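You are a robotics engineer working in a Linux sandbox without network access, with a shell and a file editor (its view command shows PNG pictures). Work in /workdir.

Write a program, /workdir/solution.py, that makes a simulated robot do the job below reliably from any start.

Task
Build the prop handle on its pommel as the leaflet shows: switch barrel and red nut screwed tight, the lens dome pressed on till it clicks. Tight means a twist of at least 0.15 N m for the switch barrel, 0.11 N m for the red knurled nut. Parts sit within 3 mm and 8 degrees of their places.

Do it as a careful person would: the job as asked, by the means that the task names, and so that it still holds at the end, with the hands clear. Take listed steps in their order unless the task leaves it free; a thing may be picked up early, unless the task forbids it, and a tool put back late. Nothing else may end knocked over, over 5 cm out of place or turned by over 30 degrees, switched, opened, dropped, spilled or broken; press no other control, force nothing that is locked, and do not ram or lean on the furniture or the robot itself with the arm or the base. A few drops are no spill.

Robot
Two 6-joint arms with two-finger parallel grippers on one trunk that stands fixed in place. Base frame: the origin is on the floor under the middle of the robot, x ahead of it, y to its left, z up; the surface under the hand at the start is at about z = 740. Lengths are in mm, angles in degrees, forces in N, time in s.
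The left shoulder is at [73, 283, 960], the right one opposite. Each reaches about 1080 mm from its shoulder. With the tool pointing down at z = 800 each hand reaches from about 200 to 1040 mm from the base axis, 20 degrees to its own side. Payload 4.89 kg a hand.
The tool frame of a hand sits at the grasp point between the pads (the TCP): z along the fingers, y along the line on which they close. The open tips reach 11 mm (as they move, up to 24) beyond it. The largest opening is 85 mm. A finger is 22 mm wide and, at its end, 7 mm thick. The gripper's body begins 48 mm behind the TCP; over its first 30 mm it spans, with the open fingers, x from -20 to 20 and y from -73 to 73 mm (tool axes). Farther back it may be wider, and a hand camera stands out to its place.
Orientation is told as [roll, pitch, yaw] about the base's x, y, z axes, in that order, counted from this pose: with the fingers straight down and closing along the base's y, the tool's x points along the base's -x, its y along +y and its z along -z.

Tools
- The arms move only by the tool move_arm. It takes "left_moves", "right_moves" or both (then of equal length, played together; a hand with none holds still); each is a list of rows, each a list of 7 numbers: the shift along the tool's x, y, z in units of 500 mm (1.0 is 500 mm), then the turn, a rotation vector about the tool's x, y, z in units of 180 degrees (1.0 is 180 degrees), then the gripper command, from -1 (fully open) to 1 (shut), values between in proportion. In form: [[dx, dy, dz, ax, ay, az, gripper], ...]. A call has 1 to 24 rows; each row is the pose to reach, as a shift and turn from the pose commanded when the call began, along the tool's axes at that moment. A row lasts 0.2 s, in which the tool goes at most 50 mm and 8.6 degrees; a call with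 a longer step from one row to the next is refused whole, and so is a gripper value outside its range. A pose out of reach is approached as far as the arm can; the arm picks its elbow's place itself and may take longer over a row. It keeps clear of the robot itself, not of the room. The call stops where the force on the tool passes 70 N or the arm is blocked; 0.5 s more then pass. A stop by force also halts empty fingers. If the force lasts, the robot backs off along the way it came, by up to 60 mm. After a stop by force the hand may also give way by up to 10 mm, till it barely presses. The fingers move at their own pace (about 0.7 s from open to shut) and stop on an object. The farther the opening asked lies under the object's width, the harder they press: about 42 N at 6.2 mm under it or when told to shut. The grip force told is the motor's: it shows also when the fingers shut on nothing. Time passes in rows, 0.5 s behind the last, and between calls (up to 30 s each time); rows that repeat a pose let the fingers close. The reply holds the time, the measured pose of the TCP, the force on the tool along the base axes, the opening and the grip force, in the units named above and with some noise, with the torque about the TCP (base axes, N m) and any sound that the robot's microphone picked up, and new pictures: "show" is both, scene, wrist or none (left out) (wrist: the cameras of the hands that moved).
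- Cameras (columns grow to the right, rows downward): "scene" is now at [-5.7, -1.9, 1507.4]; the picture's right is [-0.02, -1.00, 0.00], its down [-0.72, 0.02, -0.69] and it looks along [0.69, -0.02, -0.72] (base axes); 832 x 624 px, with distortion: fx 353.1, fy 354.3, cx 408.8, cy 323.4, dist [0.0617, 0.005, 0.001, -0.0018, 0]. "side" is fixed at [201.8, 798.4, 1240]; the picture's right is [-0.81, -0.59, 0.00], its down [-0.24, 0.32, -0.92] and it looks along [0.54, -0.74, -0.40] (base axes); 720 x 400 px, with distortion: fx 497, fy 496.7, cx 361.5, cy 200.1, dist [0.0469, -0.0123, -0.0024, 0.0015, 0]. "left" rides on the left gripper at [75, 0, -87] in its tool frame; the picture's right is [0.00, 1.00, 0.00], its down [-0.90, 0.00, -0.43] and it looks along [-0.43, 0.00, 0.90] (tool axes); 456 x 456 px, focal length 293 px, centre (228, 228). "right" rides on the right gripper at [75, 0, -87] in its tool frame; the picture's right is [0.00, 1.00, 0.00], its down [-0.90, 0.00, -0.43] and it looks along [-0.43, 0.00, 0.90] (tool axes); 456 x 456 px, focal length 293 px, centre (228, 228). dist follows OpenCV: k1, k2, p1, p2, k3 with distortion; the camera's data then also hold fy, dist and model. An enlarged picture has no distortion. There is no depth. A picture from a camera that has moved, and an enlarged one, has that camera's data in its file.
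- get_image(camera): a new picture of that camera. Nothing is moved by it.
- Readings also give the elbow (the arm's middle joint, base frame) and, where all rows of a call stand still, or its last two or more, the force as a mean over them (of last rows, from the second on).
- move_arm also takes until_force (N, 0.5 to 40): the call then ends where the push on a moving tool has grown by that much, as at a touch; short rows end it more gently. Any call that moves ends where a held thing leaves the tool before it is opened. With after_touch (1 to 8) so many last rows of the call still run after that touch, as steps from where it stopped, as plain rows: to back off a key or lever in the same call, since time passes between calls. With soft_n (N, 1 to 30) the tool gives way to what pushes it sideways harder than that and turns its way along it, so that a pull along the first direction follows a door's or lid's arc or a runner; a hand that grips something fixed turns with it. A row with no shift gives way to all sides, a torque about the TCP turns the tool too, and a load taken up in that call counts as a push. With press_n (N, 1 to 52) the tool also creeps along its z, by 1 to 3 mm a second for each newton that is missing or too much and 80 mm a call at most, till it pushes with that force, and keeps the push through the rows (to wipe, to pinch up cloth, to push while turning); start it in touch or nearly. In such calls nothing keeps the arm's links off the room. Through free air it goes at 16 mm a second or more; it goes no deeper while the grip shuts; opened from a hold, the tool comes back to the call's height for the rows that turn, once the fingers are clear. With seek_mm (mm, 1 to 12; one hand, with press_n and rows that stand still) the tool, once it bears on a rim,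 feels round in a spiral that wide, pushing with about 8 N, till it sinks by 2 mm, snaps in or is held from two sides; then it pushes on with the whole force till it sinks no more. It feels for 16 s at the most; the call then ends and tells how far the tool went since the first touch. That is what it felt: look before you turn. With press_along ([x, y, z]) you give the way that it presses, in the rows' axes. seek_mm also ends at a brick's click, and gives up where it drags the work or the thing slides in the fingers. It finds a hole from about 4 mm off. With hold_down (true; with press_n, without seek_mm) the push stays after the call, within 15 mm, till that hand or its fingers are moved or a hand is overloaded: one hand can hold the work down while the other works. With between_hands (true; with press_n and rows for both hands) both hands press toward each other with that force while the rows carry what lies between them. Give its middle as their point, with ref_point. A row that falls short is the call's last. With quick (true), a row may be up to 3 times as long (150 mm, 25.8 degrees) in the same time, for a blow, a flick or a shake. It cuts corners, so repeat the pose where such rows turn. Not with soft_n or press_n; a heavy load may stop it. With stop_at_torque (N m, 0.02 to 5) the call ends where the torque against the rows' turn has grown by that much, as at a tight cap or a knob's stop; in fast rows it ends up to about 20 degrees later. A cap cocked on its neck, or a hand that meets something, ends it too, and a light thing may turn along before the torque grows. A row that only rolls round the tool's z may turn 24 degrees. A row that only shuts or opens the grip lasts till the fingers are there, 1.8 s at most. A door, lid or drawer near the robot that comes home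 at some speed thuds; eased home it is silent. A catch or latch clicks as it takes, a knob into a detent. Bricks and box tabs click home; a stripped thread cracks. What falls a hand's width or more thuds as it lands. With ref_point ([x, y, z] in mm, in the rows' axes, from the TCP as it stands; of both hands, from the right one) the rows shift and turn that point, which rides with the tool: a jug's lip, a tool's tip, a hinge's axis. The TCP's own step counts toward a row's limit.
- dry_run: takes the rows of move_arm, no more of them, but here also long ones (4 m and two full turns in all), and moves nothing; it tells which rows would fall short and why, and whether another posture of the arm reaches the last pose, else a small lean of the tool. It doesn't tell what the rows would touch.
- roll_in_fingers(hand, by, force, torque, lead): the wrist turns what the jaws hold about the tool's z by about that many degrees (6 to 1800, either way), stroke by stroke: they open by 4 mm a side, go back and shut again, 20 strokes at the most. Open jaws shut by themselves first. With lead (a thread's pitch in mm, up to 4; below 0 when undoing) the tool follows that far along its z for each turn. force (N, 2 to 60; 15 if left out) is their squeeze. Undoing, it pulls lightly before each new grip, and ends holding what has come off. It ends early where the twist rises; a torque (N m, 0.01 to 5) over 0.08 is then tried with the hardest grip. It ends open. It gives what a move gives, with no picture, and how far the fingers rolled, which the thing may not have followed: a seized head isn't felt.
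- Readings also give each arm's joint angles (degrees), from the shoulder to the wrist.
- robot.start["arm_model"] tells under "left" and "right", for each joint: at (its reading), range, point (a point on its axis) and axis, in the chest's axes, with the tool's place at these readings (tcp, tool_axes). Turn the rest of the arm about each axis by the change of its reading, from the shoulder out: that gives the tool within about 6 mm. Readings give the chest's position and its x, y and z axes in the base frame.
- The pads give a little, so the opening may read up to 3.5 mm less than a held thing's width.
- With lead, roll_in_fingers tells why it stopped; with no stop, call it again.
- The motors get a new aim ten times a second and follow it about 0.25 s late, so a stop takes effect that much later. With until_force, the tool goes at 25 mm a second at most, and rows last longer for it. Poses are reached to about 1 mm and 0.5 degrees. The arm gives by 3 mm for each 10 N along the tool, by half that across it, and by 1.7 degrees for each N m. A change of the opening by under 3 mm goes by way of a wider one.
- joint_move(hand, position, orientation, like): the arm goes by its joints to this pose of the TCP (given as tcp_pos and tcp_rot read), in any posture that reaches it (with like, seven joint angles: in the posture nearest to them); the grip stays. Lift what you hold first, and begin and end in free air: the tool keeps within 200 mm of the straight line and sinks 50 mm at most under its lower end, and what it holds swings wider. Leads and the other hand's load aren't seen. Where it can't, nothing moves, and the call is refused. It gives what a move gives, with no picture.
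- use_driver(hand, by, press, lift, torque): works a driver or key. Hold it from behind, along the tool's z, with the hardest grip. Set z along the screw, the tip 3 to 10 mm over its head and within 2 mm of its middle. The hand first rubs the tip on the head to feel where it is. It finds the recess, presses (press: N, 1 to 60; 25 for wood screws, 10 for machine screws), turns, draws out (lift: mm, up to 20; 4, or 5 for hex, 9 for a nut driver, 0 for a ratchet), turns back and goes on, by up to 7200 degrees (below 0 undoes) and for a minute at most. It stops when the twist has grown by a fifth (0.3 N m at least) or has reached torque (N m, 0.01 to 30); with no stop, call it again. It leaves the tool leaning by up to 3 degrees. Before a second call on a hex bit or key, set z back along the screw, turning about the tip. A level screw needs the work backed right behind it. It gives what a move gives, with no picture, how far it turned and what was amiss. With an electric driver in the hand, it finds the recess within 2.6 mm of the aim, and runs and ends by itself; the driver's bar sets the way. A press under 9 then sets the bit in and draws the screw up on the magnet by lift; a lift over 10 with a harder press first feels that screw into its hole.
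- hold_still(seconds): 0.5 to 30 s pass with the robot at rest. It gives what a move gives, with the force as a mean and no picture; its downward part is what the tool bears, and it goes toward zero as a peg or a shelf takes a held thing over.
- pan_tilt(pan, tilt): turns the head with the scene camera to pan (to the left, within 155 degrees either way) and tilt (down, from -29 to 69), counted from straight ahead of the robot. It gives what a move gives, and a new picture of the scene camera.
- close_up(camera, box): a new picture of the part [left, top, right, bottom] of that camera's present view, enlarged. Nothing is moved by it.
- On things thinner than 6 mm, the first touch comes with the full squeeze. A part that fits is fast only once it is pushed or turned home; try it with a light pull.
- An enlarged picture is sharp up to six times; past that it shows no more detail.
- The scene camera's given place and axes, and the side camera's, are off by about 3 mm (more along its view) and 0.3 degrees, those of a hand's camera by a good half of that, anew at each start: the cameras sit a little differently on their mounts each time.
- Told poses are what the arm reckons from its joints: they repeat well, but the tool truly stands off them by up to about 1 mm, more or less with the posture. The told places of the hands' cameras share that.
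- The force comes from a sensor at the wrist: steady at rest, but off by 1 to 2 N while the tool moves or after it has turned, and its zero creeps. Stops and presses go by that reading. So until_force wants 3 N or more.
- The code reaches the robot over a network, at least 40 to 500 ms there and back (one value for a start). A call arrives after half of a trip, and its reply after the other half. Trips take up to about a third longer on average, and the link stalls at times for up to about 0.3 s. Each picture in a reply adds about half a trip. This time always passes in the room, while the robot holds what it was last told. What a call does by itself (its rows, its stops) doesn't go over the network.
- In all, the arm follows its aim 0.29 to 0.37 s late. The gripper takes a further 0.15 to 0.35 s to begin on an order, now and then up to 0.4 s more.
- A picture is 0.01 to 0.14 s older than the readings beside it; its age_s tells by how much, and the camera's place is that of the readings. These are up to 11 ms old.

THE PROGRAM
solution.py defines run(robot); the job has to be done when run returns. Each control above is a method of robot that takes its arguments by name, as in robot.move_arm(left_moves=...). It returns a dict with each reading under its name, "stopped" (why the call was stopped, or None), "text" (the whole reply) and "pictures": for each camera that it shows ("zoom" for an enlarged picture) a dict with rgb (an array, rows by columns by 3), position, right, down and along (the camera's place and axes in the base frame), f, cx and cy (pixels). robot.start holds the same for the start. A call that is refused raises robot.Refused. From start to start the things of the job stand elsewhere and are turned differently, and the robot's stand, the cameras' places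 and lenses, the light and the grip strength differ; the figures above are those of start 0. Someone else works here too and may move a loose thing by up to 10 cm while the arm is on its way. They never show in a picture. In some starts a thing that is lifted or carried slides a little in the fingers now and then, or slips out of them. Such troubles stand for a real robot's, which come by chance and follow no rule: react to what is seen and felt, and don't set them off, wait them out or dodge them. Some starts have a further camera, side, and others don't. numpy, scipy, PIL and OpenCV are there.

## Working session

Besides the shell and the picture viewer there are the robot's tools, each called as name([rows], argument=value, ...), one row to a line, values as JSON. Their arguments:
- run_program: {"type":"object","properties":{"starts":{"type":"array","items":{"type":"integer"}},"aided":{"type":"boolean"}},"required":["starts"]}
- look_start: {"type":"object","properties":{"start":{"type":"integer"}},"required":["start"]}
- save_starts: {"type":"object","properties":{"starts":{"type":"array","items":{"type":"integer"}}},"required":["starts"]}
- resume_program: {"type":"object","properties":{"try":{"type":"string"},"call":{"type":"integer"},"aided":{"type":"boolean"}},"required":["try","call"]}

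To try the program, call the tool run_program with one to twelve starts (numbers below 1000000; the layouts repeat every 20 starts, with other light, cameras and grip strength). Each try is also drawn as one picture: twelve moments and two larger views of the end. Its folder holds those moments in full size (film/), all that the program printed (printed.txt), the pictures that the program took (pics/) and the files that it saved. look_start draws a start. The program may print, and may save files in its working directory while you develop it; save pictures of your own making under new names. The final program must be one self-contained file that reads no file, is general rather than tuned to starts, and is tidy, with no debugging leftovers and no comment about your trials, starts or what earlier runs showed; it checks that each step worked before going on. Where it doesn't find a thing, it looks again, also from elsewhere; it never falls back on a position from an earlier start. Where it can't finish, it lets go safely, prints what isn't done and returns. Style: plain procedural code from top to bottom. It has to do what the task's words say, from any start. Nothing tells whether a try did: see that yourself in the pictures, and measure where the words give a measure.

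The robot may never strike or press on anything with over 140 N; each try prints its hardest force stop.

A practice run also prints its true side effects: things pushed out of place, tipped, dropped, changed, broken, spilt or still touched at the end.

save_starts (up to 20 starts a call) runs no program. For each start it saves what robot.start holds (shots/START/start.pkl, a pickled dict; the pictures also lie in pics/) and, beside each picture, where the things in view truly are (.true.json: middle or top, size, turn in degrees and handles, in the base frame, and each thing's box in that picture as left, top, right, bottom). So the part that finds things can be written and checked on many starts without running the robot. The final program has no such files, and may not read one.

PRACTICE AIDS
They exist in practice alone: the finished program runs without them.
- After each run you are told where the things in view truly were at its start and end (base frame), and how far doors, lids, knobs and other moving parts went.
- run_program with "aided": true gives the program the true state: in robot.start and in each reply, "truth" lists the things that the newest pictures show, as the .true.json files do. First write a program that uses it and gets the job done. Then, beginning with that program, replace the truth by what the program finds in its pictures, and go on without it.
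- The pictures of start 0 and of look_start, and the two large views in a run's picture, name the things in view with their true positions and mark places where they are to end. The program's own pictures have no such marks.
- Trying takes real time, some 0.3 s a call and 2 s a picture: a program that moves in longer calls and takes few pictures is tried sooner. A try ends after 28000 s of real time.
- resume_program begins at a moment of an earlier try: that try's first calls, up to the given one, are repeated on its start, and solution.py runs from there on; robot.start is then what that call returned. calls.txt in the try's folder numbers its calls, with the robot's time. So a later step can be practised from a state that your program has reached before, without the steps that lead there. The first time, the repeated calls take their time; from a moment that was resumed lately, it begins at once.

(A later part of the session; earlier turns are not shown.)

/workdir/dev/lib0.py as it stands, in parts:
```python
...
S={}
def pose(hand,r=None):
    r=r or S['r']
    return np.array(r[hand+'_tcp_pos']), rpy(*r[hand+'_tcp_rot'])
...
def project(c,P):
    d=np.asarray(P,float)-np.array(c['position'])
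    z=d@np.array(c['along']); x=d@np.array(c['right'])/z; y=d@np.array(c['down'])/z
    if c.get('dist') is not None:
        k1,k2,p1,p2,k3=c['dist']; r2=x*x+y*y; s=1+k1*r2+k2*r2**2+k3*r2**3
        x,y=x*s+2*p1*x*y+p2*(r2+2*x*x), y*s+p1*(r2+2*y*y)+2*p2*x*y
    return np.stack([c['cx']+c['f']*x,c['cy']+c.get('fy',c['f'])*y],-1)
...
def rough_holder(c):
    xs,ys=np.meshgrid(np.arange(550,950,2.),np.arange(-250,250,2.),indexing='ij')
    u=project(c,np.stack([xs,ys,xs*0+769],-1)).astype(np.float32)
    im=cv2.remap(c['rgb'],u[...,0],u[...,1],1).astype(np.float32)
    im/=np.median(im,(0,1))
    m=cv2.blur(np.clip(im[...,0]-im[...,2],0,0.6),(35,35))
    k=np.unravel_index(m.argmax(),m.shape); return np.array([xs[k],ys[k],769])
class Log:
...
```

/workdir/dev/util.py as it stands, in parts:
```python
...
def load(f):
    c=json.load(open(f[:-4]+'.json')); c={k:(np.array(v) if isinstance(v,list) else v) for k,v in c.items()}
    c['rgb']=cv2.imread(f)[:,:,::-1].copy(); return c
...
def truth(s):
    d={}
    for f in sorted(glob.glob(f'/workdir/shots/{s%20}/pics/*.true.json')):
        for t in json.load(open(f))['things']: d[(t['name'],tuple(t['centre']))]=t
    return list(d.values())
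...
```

View /workdir/start0/pics/000_scene.png

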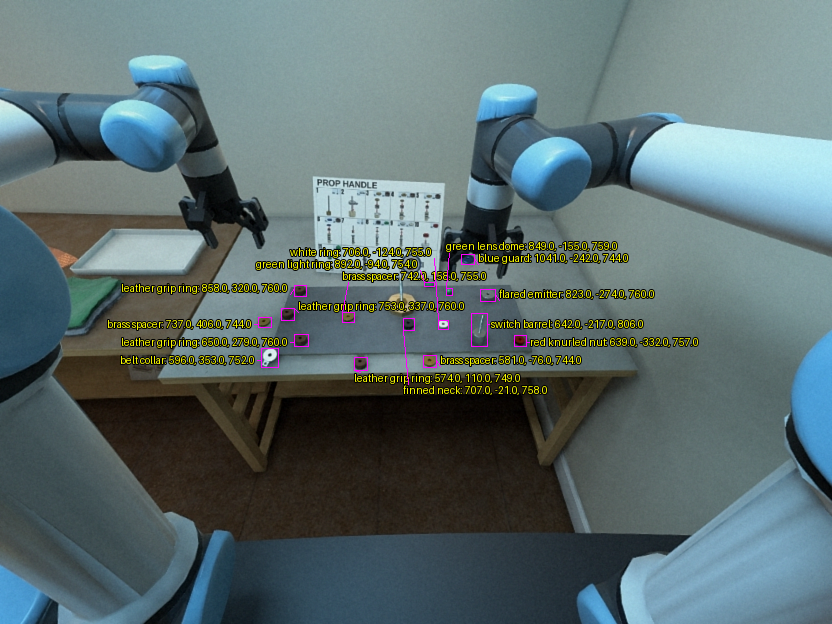

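```bash
cd /workdir && cat dev/e6.py dev/e7.py; cat runs/009_start0/printed.txt | cut -c1-260 | head -80; ls runs/004_start4/pics
```

```text
def run(robot):
    robot=Log(robot)
    S['r']=robot.start if 'right_tcp_pos' in robot.start else robot.hold_still(seconds=.5); h='right'; AIM[h]=meas(h); GAP[h]=14
    tr=lambda:print([(t['name'][:5],t['centre'],t['yaw'],t['tilt'],t['foot_top_z']) for t in robot.close_up(camera='scene',box=[330,200,470,305])['truth'] if t['centre'][2]>770])
    AIM[h]=frame([787.5,-2.1,991.4],rpy(0,0,-120))
    for k in range(4):
        go(robot,h,R=rpy(0,0,150),ang=23,gap=16); go(robot,h,gap=0,tag='shut')
        go(robot,h,AIM[h][:3,3]-[0,0,1.25*.75],R=rpy(0,0,15),ang=15,stop_at_torque=.1,tag='turn')
        if S['r']['stopped']: break
        go(robot,h,R=rpy(0,0,-120),ang=15,stop_at_torque=.1,tag='turn')
        if S['r']['stopped']: break
        go(robot,h,gap=16); go(robot,h,R=rpy(0,0,15),ang=23)
    AIM[h]=meas(h); go(robot,h,gap=40); tr()
    go(robot,h,[770,-2,1050]); go(robot,h,[700,-100,1050],rpy(0,0,0),gap=85,hold=1); A=AIM[h]; calibrate(robot,h); AIM[h]=A
    tip=np.array([787.5,-2,998.]); V=[]
    for d in[(-10,-20,50),(-10,20,50)]:
        go(robot,h,tip+d,rpy(0,0,0),hold=1); V.append(look(robot,h,tip,20))
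    U,s=fit(tipm,V,frame(tip),[1,1,3,.1,.1,0],rounds=4); tip=U[:3,3]; print('tip',tip,s)
    m=ringm(14.2,12,.4,1.1,5,4.25); G=pick(robot,h,[639,-332,757],m,29,10,1050)
    go(robot,h,tip+[0,0,45],hold=1); G=inhand(robot,h,G,m,29)
    off=-AIM[h][:3,:3]@G[:3,3]+[0,0,6]
    go(robot,h,tip+off+[0,0,3],tag='over'); go(robot,h,tip+off+[0,0,-12],step=1.5,until_force=5,tag='on'); tr()
    go(robot,h,R=rpy(0,0,-120),ang=20,press_n=4,tag='turn'); tr()
    go(robot,h,gap=38); tr()
    for k in range(5):
        go(robot,h,R=rpy(0,0,15),ang=23); go(robot,h,R=rpy(0,0,150),ang=23); go(robot,h,gap=0)
        go(robot,h,AIM[h][:3,3]-[0,0,1.25*.375],R=rpy(0,0,15),ang=20,stop_at_torque=.1)
        go(robot,h,AIM[h][:3,3]-[0,0,1.25*.375],R=rpy(0,0,-120),ang=20,stop_at_torque=.1,tag='turn')
        go(robot,h,gap=38)
    tr(); go(robot,h,tip+[0,0,50]); go(robot,h,R=rpy(0,0,0),ang=23)
    m=domem(); G=pick(robot,h,[849,-155,759.5],m,21,18,1030)
    go(robot,h,tip+[0,0,45],hold=1); G=inhand(robot,h,G,m,21)
    off=-AIM[h][:3,:3]@G[:3,3]+[0,0,8.5]
    go(robot,h,tip+off+[0,0,3],tag='over'); go(robot,h,tip+off+[0,0,-12],step=1.5,until_force=4,tag='on'); tr()
    for n in(10,20,30):
        go(robot,h,hold=6,press_n=n,tag='press')
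    tr(); go(robot,h,gap=40); go(robot,h,tip+[0,0,60]); tr()
def run(robot):
    robot=Log(robot)
    S['r']=robot.hold_still(seconds=.5); h='right'; AIM[h]=meas(h); GAP[h]=14
    tr=lambda:print([(t['name'][:5],t['centre'],t['yaw'],t['foot_top_z']) for t in robot.close_up(camera='scene',box=[330,200,470,305])['truth'] if t['centre'][2]>770])
    def spin(a,ang=23,dz=0,**kw): return go(robot,h,AIM[h][:3,3]-[0,0,dz],R=turn([0,0,a])@AIM[h][:3,:3],ang=ang,**kw)
    def tz(): r=S['r']; return (r[h+'_tcp_rot'][2],r[h+'_ft_torque'][2],r[h+'_contact_force'][2],r.get('heard',''))
    def screw(opn,n):
        for k in range(n):
            go(robot,h,gap=opn); y=S['r'][h+'_tcp_rot'][2]; spin((150-y)/2); spin((150-y)/2); a=tz(); go(robot,h,gap=0); b=tz()
            for j in range(2):
                if spin(-120,15,1.25/3,stop_at_torque=.08)['stopped']: say(h,'stop'); AIM[h]=meas(h); return
            print(a,b,tz(),S['r'][h+'_tcp_pos'])
    screw(16,5); tr()
    for k in range(12): spin(-3,1.5); print(tz(),end=' ')
    tr(); go(robot,h,gap=30); print('open',tz()); tr()
    go(robot,h,[770,-2,1050]); go(robot,h,[700,-100,1050],rpy(0,0,0),gap=85,hold=1,tag='up'); calibrate(robot,h)
    tip=np.array([787.75,-2.1,1000.])
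    m=ringm(14.2,12,.4,1.1,5,4.25); G=pick(robot,h,[639,-332,757],m,29,10,1050)
    go(robot,h,tip+[0,0,45],hold=1); G=inhand(robot,h,G,m,29)
    off=-AIM[h][:3,:3]@G[:3,3]+[0,0,6]
    go(robot,h,tip+off+[0,0,3],tag='over'); go(robot,h,tip+off+[0,0,-22],step=1.5,until_force=5,tag='on'); tr()
    spin(-100,15,.35,tag='first')
    screw(38,12); tr()
    for k in range(50):
        spin(-3 if k<20 else -6,3); print(tz(),end=' ')
        if S['r'].get('heard') or S['r'][h+'_tcp_rot'][2]<-140: break
    tr(); go(robot,h,gap=40); print('open',tz()); tr()
    print('\n'*20+' '*1500)
(149.9, 0.08, 3.7, '') (149.9, 0.07, 3.5, '') (-90.0, -0.03, -3.0, '') [787.0, -2.4, 990.0]
(149.9, 0.04, 3.1, '') (149.8, 0.04, 3.2, '') (-90.0, -0.05, -2.8, '') [787.1, -2.4, 989.2]
(150.2, 0.05, 3.2, '') (150.2, 0.06, 3.2, '') (-90.1, 0.01, -3.4, '') [787.4, -2.3, 988.9]
stop t 152.9 [787.1, -2.4, 989.0] yaw 141.5 err [-0.3  0.   0. ] [ -0.2   0.  111.4] F [1.0, 0.3, 0.0] Tz -0.07 gap 7.6 41.9 stopped in row 3 (right hand): the torque grew by the amount asked; the commanded pose is now the measured one
[('white', [788.0, -2.0, 779.0], -84.0, [775.0, 783.0]), ('switc', [789.0, -4.0, 944.0], 50.0, [889.0, 1000.0])]
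(138.7, 0.0, -0.5, '') (135.7, 0.03, 0.0, '') (133.1, 0.09, 0.5, '') (129.9, 0.06, 0.0, '') (126.9, 0.05, 0.2, '') (123.8, 0.02, -0.1, '') (120.9, 0.07, -0.6, '') (118.1, 0.08, -0.4, '') (115.2, 0.11, -0.3, '') (112.0, 0.13, -1.1, '') (108.8, 0.11, 0.1, '') (1
open (105.6, -0.01, -0.3, '')
[('white', [788.0, -2.0, 779.0], -91.0, [775.0, 783.0]), ('switc', [789.0, -4.0, 944.0], 43.0, [889.0, 1000.0])]
up t 173.0 [700.2, -99.9, 1049.8] yaw 0.4 err [ 0.2  0.1 -0.2] [-0.1 -0.2  0.4] F [3.5, -6.7, -3.1] Tz -0.06 gap 85.2 0.1
seen [ 637.46 -331.84  759.02] 0.5447417310002625
pre t 178.4 [635.9, -331.9, 797.1] yaw 0.5 err [-1.6 -0.1 -0.2] [-0.   0.1  0.1] F [2.7, -6.0, -2.9] Tz -0.05 gap 45.2 0.0
down t 179.9 [636.1, -332.2, 777.3] yaw 0.5 err [-1.4 -0.4 -0. ] [0.  0.  0.1] F [0.8, -0.3, -0.8] Tz 0.01 gap 45.2 0.0
shut t 181.8 [636.0, -332.2, 777.2] yaw 0.5 err [-1.5 -0.4 -0.1] [0.  0.  0.1] F [1.1, -0.3, -0.8] Tz 0.0 gap 28.8 42.4
in hand [-1.3   0.38 18.28] [-2.11  0.06 19.72] [-0.2  -0.61] 0.5239890632388494
over t 187.7 [785.9, -2.6, 1028.9] yaw 0.5 err [ 0.3 -0.5  0.2] [0.  0.  0.1] F [0.5, -0.8, -0.5] Tz 0.0 gap 28.8 41.6
on t 191.4 [785.6, -2.3, 1011.2] yaw 0.5 err [ 0.  -0.2  7.5] [-0.   0.1  0.1] F [0.5, 0.2, -0.4] Tz -0.02 gap 28.8 41.7 stopped in row 15 (right hand): the force on the tool changed by as much as was asked; the commanded pose now lies on the row's line, as fa
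[('white', [788.0, -2.0, 779.0], -91.0, [775.0, 783.0]), ('switc', [790.0, -4.0, 944.0], 43.0, [889.0, 1000.0]), ('red k', [788.0, -2.0, 991.0], 45.0, [985.0, 997.0])]
first t 193.7 [786.0, -2.7, 1011.0] yaw -99.7 err [ 0.4 -0.6  0.1] [-0.  -0.1 -0.1] F [3.3, -5.4, -3.0] Tz -0.06 gap 28.8 41.7
(150.1, 0.06, 3.3, '') (150.1, 0.05, 4.5, '') (-90.1, -0.04, -3.5, '') [786.9, -3.2, 1009.5]
(150.3, 0.05, 2.9, '') (150.2, 0.06, 2.8, '') (-90.1, -0.08, -3.1, '') [786.4, -3.2, 1008.9]
(150.4, 0.02, 2.4, '') (150.3, 0.03, 3.0, '') (-89.7, -0.05, -3.1, '') [786.6, -3.0, 1008.6]
(149.9, 0.06, 2.3, '') (149.9, 0.06, 2.3, '') (-90.2, -0.04, -2.4, '') [786.5, -2.6, 1007.2]
(150.2, 0.03, 3.5, '') (150.1, 0.04, 3.8, '') (-90.0, -0.06, -3.3, '') [786.0, -3.0, 1006.8]
(150.1, 0.04, 3.6, '') (149.6, 0.06, 3.2, '') (-90.4, -0.04, -2.8, '') [786.1, -2.9, 1005.7]
(150.4, 0.05, 2.7, '') (150.3, 0.05, 2.4, '') (-89.9, -0.02, -3.1, '') [786.3, -2.6, 1005.1]
(150.4, 0.06, 2.8, '') (150.3, 0.06, 2.7, '') (-89.8, -0.06, -3.9, '') [786.8, -2.8, 1004.3]
stop t 296.4 [786.5, -2.6, 1003.6] yaw 16.3 err [ 0.9 -0.5  0. ] [  0.2  -0.1 106.3] F [0.7, -1.3, -0.2] Tz -0.15 gap 28.4 41.6 stopped in row 3 (right hand): the torque grew by the amount asked; the commanded pose is now the measured one
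[('white', [787.0, -2.0, 779.0], -84.0, [775.0, 783.0]), ('switc', [788.0, -4.0, 944.0], 45.0, [888.0, 1000.0]), ('red k', [786.0, -3.0, 983.0], 52.0, [977.0, 990.0])]
(13.8, 0.02, -0.1, '') (10.7, 0.05, -0.4, '') (8.0, 0.15, -1.1, '') (5.2, 0.16, -0.5, '') (2.2, 0.19, -1.0, '') (-1.1, 0.17, -0.5, '') (-3.5, 0.3, -0.6, '') (-6.2, 0.47, -0.9, '') (-9.5, 0.41, -1.3, '') (-12.5, 0.37, -1.1, '') (-15.7, 0.3, -1.2, '') (-18.7, 0.
open (-145.1, -0.08, -4.0, '')
[('white', [787.0, -2.0, 779.0], -91.0, [775.0, 783.0]), ('switc', [789.0, -4.0, 944.0], 30.0, [889.0, 1000.0]), ('red k', [788.0, -2.0, 983.0], 32.0, [977.0, 989.0])]




















                                                                                                                                                                                                                                                                    
000_left.json
000_left.png
000_right.json
000_right.png
000_scene.json
000_scene.png
000_side.json
000_side.png
002_zoom.json
002_zoom.png
003_zoom.json
003_zoom.png
004_zoom.json
004_zoom.png
005_zoom.json
005_zoom.png
006_zoom.json
006_zoom.png
007_zoom.json
007_zoom.png
```

```bash
cd /workdir && ls runs/002_start0/pics runs/003_start0/pics | tr '\n' ' '; cat dev/e2.py dev/e3.py; cat dev/mont.py; python3 - <<'E'
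import pickle
s=pickle.load(open('/workdir/shots/0/start.pkl','rb'))
print(s.keys()); print(s['arm_model'])
E
```

```text
runs/002_start0/pics: 000_left.json 000_left.png 000_right.json 000_right.png 000_scene.json 000_scene.png 000_side.json 000_side.png 001_zoom.json 001_zoom.png 002_zoom.json 002_zoom.png 003_zoom.json 003_zoom.png 004_zoom.json 004_zoom.png 005_zoom.json 005_zoom.png 006_zoom.json 006_zoom.png 007_zoom.json 007_zoom.png 008_zoom.json 008_zoom.png  runs/003_start0/pics: 000_left.json 000_left.png 000_right.json 000_right.png 000_scene.json 000_scene.png 000_side.json 000_side.png 002_right.json 002_right.png 003_zoom.json 003_zoom.png 005_zoom.json 005_zoom.png 010_zoom.json 010_zoom.png 015_zoom.json 015_zoom.png 020_zoom.json 020_zoom.png 025_zoom.json 025_zoom.png 030_zoom.json 030_zoom.png 034_right.json 034_right.png 036_right.json 036_right.png 038_right.json 038_right.png def run(robot):
    S['r']=robot.start
    t0=time.time()
    rows={}
    for h,y in(('left',300),('right',-300)):
        p,R=pose(h); d=R.T@(np.array([520,y,1200])-p)
        rows[h+'_moves']=[[*map(float,d*i/8/500),0,0,0,-1] for i in range(1,9)]
    robot.move_arm(**rows)
    c=robot.start['pictures']['scene']
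    for P in [(520,420),(520,0),(520,-420),(900,480),(900,0),(900,-480)]:
        u=project(c,[*P,750]); 
        d=np.array([*P,750])-c['position']; k=c['f']/(d@c['along'])/(1.65 if P[0]<600 else 1.4)
        r=robot.close_up(camera='scene',box=[float(x) for x in (u[0]-416*k,u[1]-312*k,u[0]+416*k,u[1]+312*k)])
        print(r['text'])
    print(t0%1000,time.time()-t0)
def run(robot):
    robot=Log(robot)
    S['r']=robot.start
    T=robot.start['truth']; H=rough_holder(robot.start['pictures']['scene'])
    home={'left':[520,330,1100],'right':[520,-330,1100]}
    for h in home: move(robot,h,home[h],rpy(0,0,0))
    bar=[t for t in T if 'barrel' in t['name']][0]
    for h in home:
        tip=H+[0,0,130]
        for d,a in [((-20,25,40),(0,0,0)),((-20,-25,40),(0,0,0)),((0,0,40),(0,0,70)),((0,0,40),(0,0,-70)),((-30,0,40),(0,-30,0))]:
            move(robot,h,tip+d+[0,0,0],rpy(*a),hold=2); robot.note('rod',h); zoom(robot,h,tip,22)
            robot.note('holder',h); zoom(robot,h,H,60)
        robot.note('fingers',h); robot.get_image(camera=h)
        move(robot,h,tip+[-50,0,60],rpy(0,0,0))
        seen=set()
        for t in T:
            P=np.array(t['centre'])
            if t['name'] in seen or (P[1]>H[1])!=(h=='left') or P[0]>950: continue
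            if np.linalg.norm((P-H)[:2])<130 or (t is not bar and np.linalg.norm((P-bar['centre'])[:2])<130): continue
            seen.add(t['name'])
            move(robot,h,[P[0],P[1],950],rpy(0,0,0))
            for d in ([(10,25,55),(-10,-25,50)] if t is not bar else [(-40,40,85),(-40,-40,85)]):
                move(robot,h,P+d,rpy(0,0,0),hold=2); robot.note('part',h,t); zoom(robot,h,P,max(t['size'])*0.5+10)
            move(robot,h,[P[0],P[1],950],rpy(0,0,0))
        move(robot,h,home[h],rpy(0,0,0))
import sys,cv2,numpy as np,os
def mont(ims,out,cols=4,size=None):
    h=max(i.shape[0] for i in ims); w=max(i.shape[1] for i in ims)
    if size: 
        ims=[cv2.resize(i,None,fx=size/max(i.shape[:2]),fy=size/max(i.shape[:2]),interpolation=cv2.INTER_AREA) for i in ims]
        h=max(i.shape[0] for i in ims); w=max(i.shape[1] for i in ims)
    rows=(len(ims)+cols-1)//cols
    M=np.zeros((rows*h,cols*w,3),np.uint8)
    for k,i in enumerate(ims): M[k//cols*h:k//cols*h+i.shape[0],k%cols*w:k%cols*w+i.shape[1]]=i
    cv2.imwrite(out,M)
if __name__=='__main__':
    ims=[]
    for f in sys.argv[3:]:
        i=cv2.imread(f); cv2.putText(i,os.path.basename(f)[:-4],(4,18),0,0.6,(0,255,255),1); ims.append(i)
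    mont(ims,'/tmp/m.png',int(sys.argv[1]),int(sys.argv[2]))
dict_keys(['stopped', 'text', 't', 'left_tcp_pos', 'left_tcp_rot', 'left_contact_force', 'left_ft_torque', 'left_finger_gap', 'left_gripper_force', 'left_joint angles', 'left_elbow', 'right_tcp_pos', 'right_tcp_rot', 'right_contact_force', 'right_ft_torque', 'right_finger_gap', 'right_gripper_force', 'right_joint angles', 'right_elbow', 'chest position', 'chest axes', 'head pan, tilt', 'pictures', 'arm_model'])
{'left': {'at': [-5.28, 10.96, 0.0, 86.95, 97.95, 90.0, -5.23], 'range': [[-170.0, 170.0], [-95.0, 112.0], [0.0, 0.0], [2.0, 164.0], [-66.0, 273.0], [-170.0, 170.0], [-175.0, 175.0]], 'point': [[60.0, 420.0, 0.0], [72.7, 282.6, 0.0], [72.7, 282.6, 0.0], [141.1, 420.5, 417.2], [527.7, 456.2, 363.3], [539.4, 329.8, 363.3], [639.1, 339.0, 263.4]], 'axis': [[0.0, 0.0, -1.0], [-0.0921, 0.9957, 0.0], [0.0, 0.0, 0.0], [-0.0921, 0.9957, 0.0], [0.0921, -0.9957, 0.0], [0.9957, 0.0921, 0.0007], [-0.0007, -0.0001, 1.0]], 'slides': [False, False, False, False, False, False, False], 'tcp': [639.2, 339.0, 121.3], 'tool_axes': [[-1.0, -0.001, -0.0007], [-0.001, 1.0, 0.0001], [0.0007, 0.0001, -1.0]]}, 'right': {'at': [15.24, 6.28, 0.0, 92.98, 99.21, 89.96, 15.2], 'range': [[-170.0, 170.0], [-95.0, 112.0], [0.0, 0.0], [2.0, 164.0], [-66.0, 273.0], [-170.0, 170.0], [-175.0, 175.0]], 'point': [[60.0, -420.0, 0.0], [23.7, -286.9, 0.0], [23.7, -286.9, 0.0], [103.0, -401.0, 422.4], [476.3, -299.3, 359.4], [442.9, -176.8, 359.4], [539.3, -150.5, 259.3]], 'axis': [[0.0, 0.0, 1.0], [-0.2628, 0.9648, 0.0], [0.0, 0.0, 0.0], [-0.2628, 0.9648, 0.0], [0.2628, -0.9648, 0.0], [-0.9648, -0.2628, 0.0008], [-0.0009, 0.0005, -1.0]], 'slides': [False, False, False, False, False, False, False], 'tcp': [539.2, -150.4, 117.2], 'tool_axes': [[-1.0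, -0.0007, 0.0009], [-0.0007, 1.0, 0.0005], [-0.0009, 0.0005, -1.0]]}}
```

```bash
cd /workdir && python3 dev/mont.py 4 456 runs/003_start0/pics/0{03,05,10,15,20,25,30}_zoom.png runs/003_start0/pics/002_right.png
```

```text
(no output)
```

View /tmp/m.png

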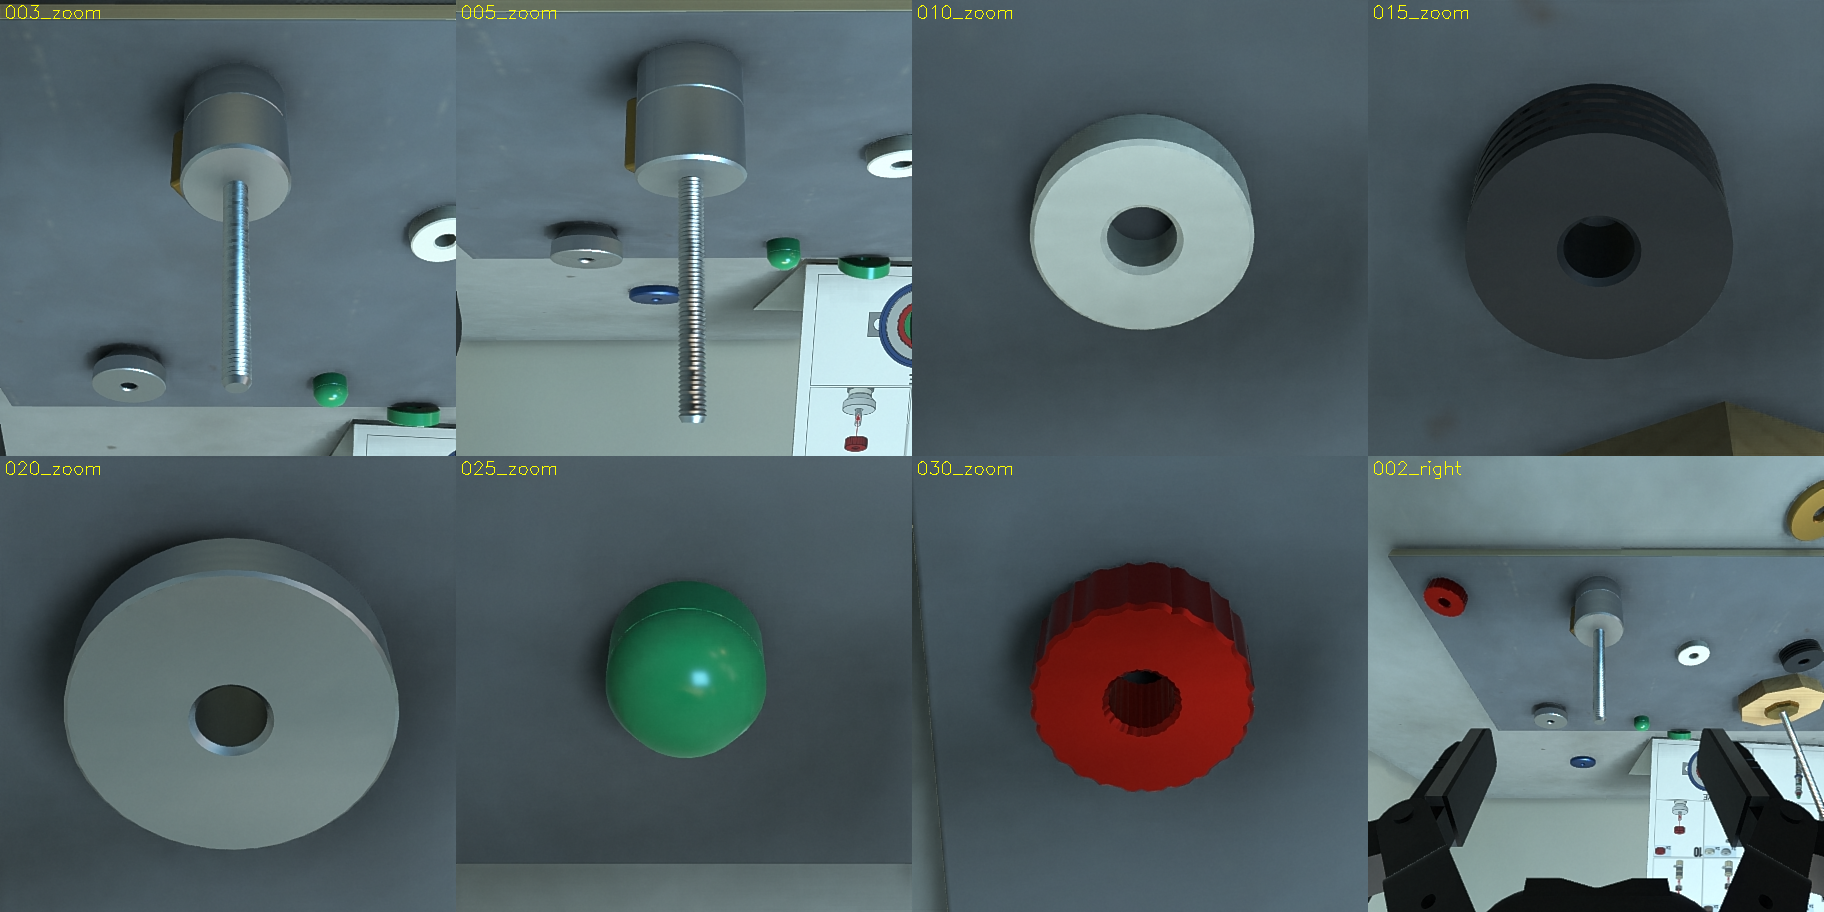

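```bash
cd /workdir && python3 dev/mont.py 3 620 runs/002_start0/pics/00{1,2,3}_zoom.png runs/004_start4/pics/00{2,3,4}_zoom.png
```

```text
(no output)
```

View /tmp/m.png

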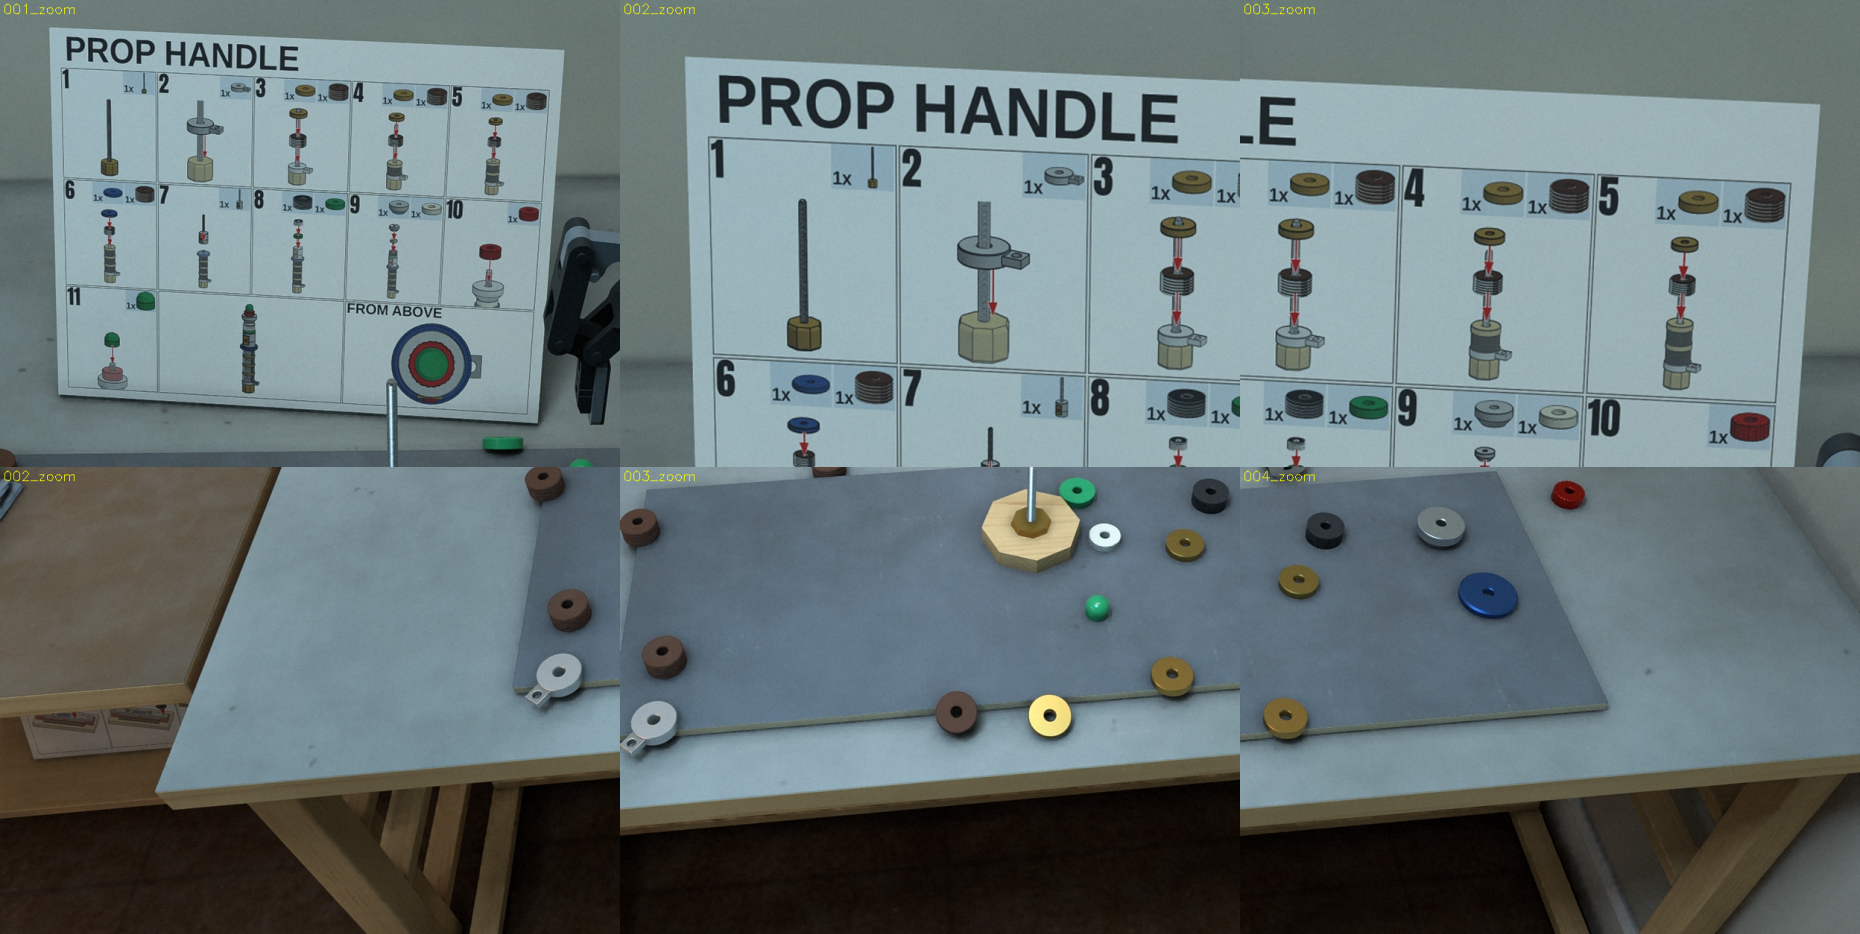

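```bash
cd /workdir && python3 - <<'E'
import sys; sys.path.insert(0,'dev')
from util import *
from lib0 import rough_holder
for s in range(20):
    st=pickle.load(open(f'shots/{s}/start.pkl','rb'))
    H=rough_holder(st['pictures']['scene'])
    Hx=round((H[0]-637)/50)*50+637; Hy=round((H[1]+2)/50)*50-2
    T=truth(s)
    out=[]
    for t in sorted(T,key=lambda t:t['name']):
        n={'belt collar':'C','blue guard':'G','brass spacer':'b','finned neck':'n','flared emitter':'E','green lens dome':'D','green light ring':'g','leather grip ring':'l','red knurled nut':'N','switch barrel':'B','white ring':'w'}[t['name']]
        c=t['centre']
        out.append(f"{n}{c[0]-Hx:.0f},{c[1]-Hy:.0f}"+(f"*{t['tilt']:.0f}" if t['tilt']>3 else ''))
    print(s,(Hx,Hy),len(T),' '.join(out))
E
```

```text
0 (787, -2) 16 C-191,355*21 G254,-240 b-50,408 b-206,-74 b-45,160 n-80,-19 E36,-272 D62,-153 g105,-92*37 l-34,339 l-137,281 l71,322 l-213,112 N-148,-330 B-145,-215 w-81,-122
1 (687, -52) 16 C-165,270 G-158,-76 b99,408 b93,49 b-112,125 n79,-94 E4,-240 D-33,59 g27,-392 l-48,236 l-92,393 l113,185*26 l31,339 N-144,-350 B-96,37 w-93,-101
2 (687, -52) 16 C-116,406 G-96,-40 b-53,272 b-218,-37 b76,68 n-108,-379 E-33,-313 D37,-372*36 g-206,-247 l89,-78 l-135,149 l67,221 l-40,161 N-30,-142 B74,-158 w3,-63
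3 (687, -52) 16 C-190,118*19 G-130,-278 b76,19 b113,152*23 b-165,44 n68,-217 E-95,-357 D37,-359 g109,-354*27 l141,299 l-140,-30 l-69,232 l-168,286 N-220,-178 B-37,66 w-93,-140
4 (687, -102) 16 C-179,325 G-59,-298 b-170,-97 b-27,-138 b-195,7*19 n30,-174 E19,-277 D-94,-47 g49,-50 l-112,319 l118,186 l-189,82*29 l41,357 N65,-419 B172,-156*73 w-10,-67
5 (637, -52) 16 C-19,230 G-76,-91 b89,225 b-149,-49 b-79,408 n-147,28 E-58,-372*29 D91,-279 g116,-85*20 l52,167 l-211,139 l-149,211 l-61,133 N-216,-28 B4,-395 w-152,-347
6 (637, 48) 16 C-157,353 G102,-363*22 b84,209 b113,-47*22 b-153,128 n-188,18*28 E93,72 D-175,75 g112,-125*23 l-13,173 l-59,109 l65,272 l9,400 N-148,-357 B-138,-60 w-95,-359
7 (737, 48) 16 C-180,223 G-145,-163 b-201,-31 b-171,84 b-151,359 n82,-324 E111,33*38 D125,-122 g-182,-332*39 l2,305 l-106,60 l-83,210 l-33,379 N-57,-168 B-126,-5 w-105,-401
8 (737, -2) 16 C183,300 G-199,-136*14 b104,-28*38 b-68,417 b-74,97 n-24,-257 E49,-285 D-123,-267 g-127,-163 l76,175 l-198,252 l-81,311 l18,-75 N-59,-15 B162,36*59 w-67,-337
9 (637, -102) 16 C114,338*21 G-90,-275 b82,227 b-116,-62 b51,289 n-55,-102 E-62,83 D95,-117 g18,-76 l54,-191 l50,69 l-160,389 l25,206 N-228,-117 B69,-326 w122,-56
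10 (737, -2) 16 C27,417 G78,23 b-159,21 b-52,102 b-222,164 n-107,-123 E-156,-369*38 D11,-226 g-164,-244 l-51,-57 l107,189*41 l-120,263 l-13,297 N-59,-206 B-137,-46 w-183,-170*45
11 (687, -52) 16 C-98,-5 G-24,118 b23,205 b-152,66 b59,43 n-218,-242 E-23,-400 D19,-197 g104,-116*38 l119,143 l91,-50 l-179,362*36 l90,355 N-21,-222 B-201,-151 w-147,-401
12 (737, 48) 16 C-194,179*19 G115,-129*17 b-7,366*30 b128,169 b94,52 n-95,-352 E32,-110 D-171,-159 g35,-394 l-61,356 l-29,-70 l47,155 l-69,-123 N124,-293 B-178,-311 w-50,-201
13 (787, -2) 16 C-83,116 G-188,-243*20 b-92,224 b-149,-69 b-198,167 n-84,-73 E-212,-113 D98,-18 g51,-71 l-149,264 l66,242 l-70,-7 l-154,13 N56,-308 B-26,-208 w126,-143
14 (787, -52) 16 C43,401 G-228,30 b-131,13 b-122,-107 b115,153*21 n-39,-382 E-193,-161*26 D91,-55 g-95,-200 l-106,-52 l86,63 l-59,379 l20,-108 N-118,-340 B-99,147 w86,-7
15 (737, 48) 16 C61,233 G-69,-405 b-48,411 b-11,214 b-130,144 n91,-367*31 E-86,60 D-85,-338 g93,-129 l-187,-110*34 l52,354 l-55,-17 l-134,-22 N-165,-352 B94,-48 w157,-294
16 (687, -52) 16 C-201,79 G-206,-39 b111,346*25 b-23,409 b27,77 n57,-55 E133,-328 D-89,-38 g-163,-320 l-91,167 l-20,-82 l-185,291*39 l-116,107 N-72,-359 B95,-142 w38,-363*47
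17 (737, 48) 16 C-86,211 G-86,-374*17 b79,210 b-49,347 b-182,271*38 n-20,80 E87,-19 D-175,-240 g-185,-43*32 l35,282 l-35,143 l113,270*26 l-123,370*28 N175,-287 B-214,-159 w-11,-92
18 (687, -102) 16 C-204,117 G60,-363*25 b-141,352 b-198,293 b-200,368 n14,-177 E97,-128 D-129,-354 g-161,-284 l-107,288 l-192,-30*25 l-65,214 l-220,180 N-129,-32 B-36,-95 w-117,-157
19 (687, 48) 16 C102,196 G-83,67 b-183,-68*35 b93,307 b-9,86 n-185,-215*36 E53,-326 D6,-59 g-47,-158 l-195,281*22 l-109,-22 l29,392 l-81,320 N97,-77 B-251,-312*90 w-77,-373*25
```

```bash
cd /workdir && cat > dev/e8.py <<'E'
def run(robot):
    robot=Log(robot)
    S['r']=robot.start
    rows={}
    for h,y in(('left',320),('right',-320)):
        p,R=pose(h); d=R.T@(np.array([480,y,1200])-p)
        rows[h+'_moves']=[[*map(float,d*i/9/500),0,0,0,-1] for i in range(1,10)]
    robot.move_arm(**rows)
    c=robot.get_image(camera='scene')['pictures']['scene']
    H=rough_holder(c)
    u=project(c,H+np.array([(x,y,-29) for x in(-300,340) for y in(-630,0,630)]))
    lo=np.maximum(u.min(0),0); hi=np.minimum(u.max(0),[832,624]); w=(hi[1]-lo[1])*4/3
    for x in np.linspace(lo[0],hi[0]-w,int(np.ceil((hi[0]-lo[0])/w/.97))):
        robot.close_up(camera='scene',box=[float(v) for v in(x,lo[1],x+w,hi[1])])
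    for h in('left','right'): robot.get_image(camera=h)
E
cat dev/lib0.py dev/e8.py > solution.py
```

```text
(no output)
```

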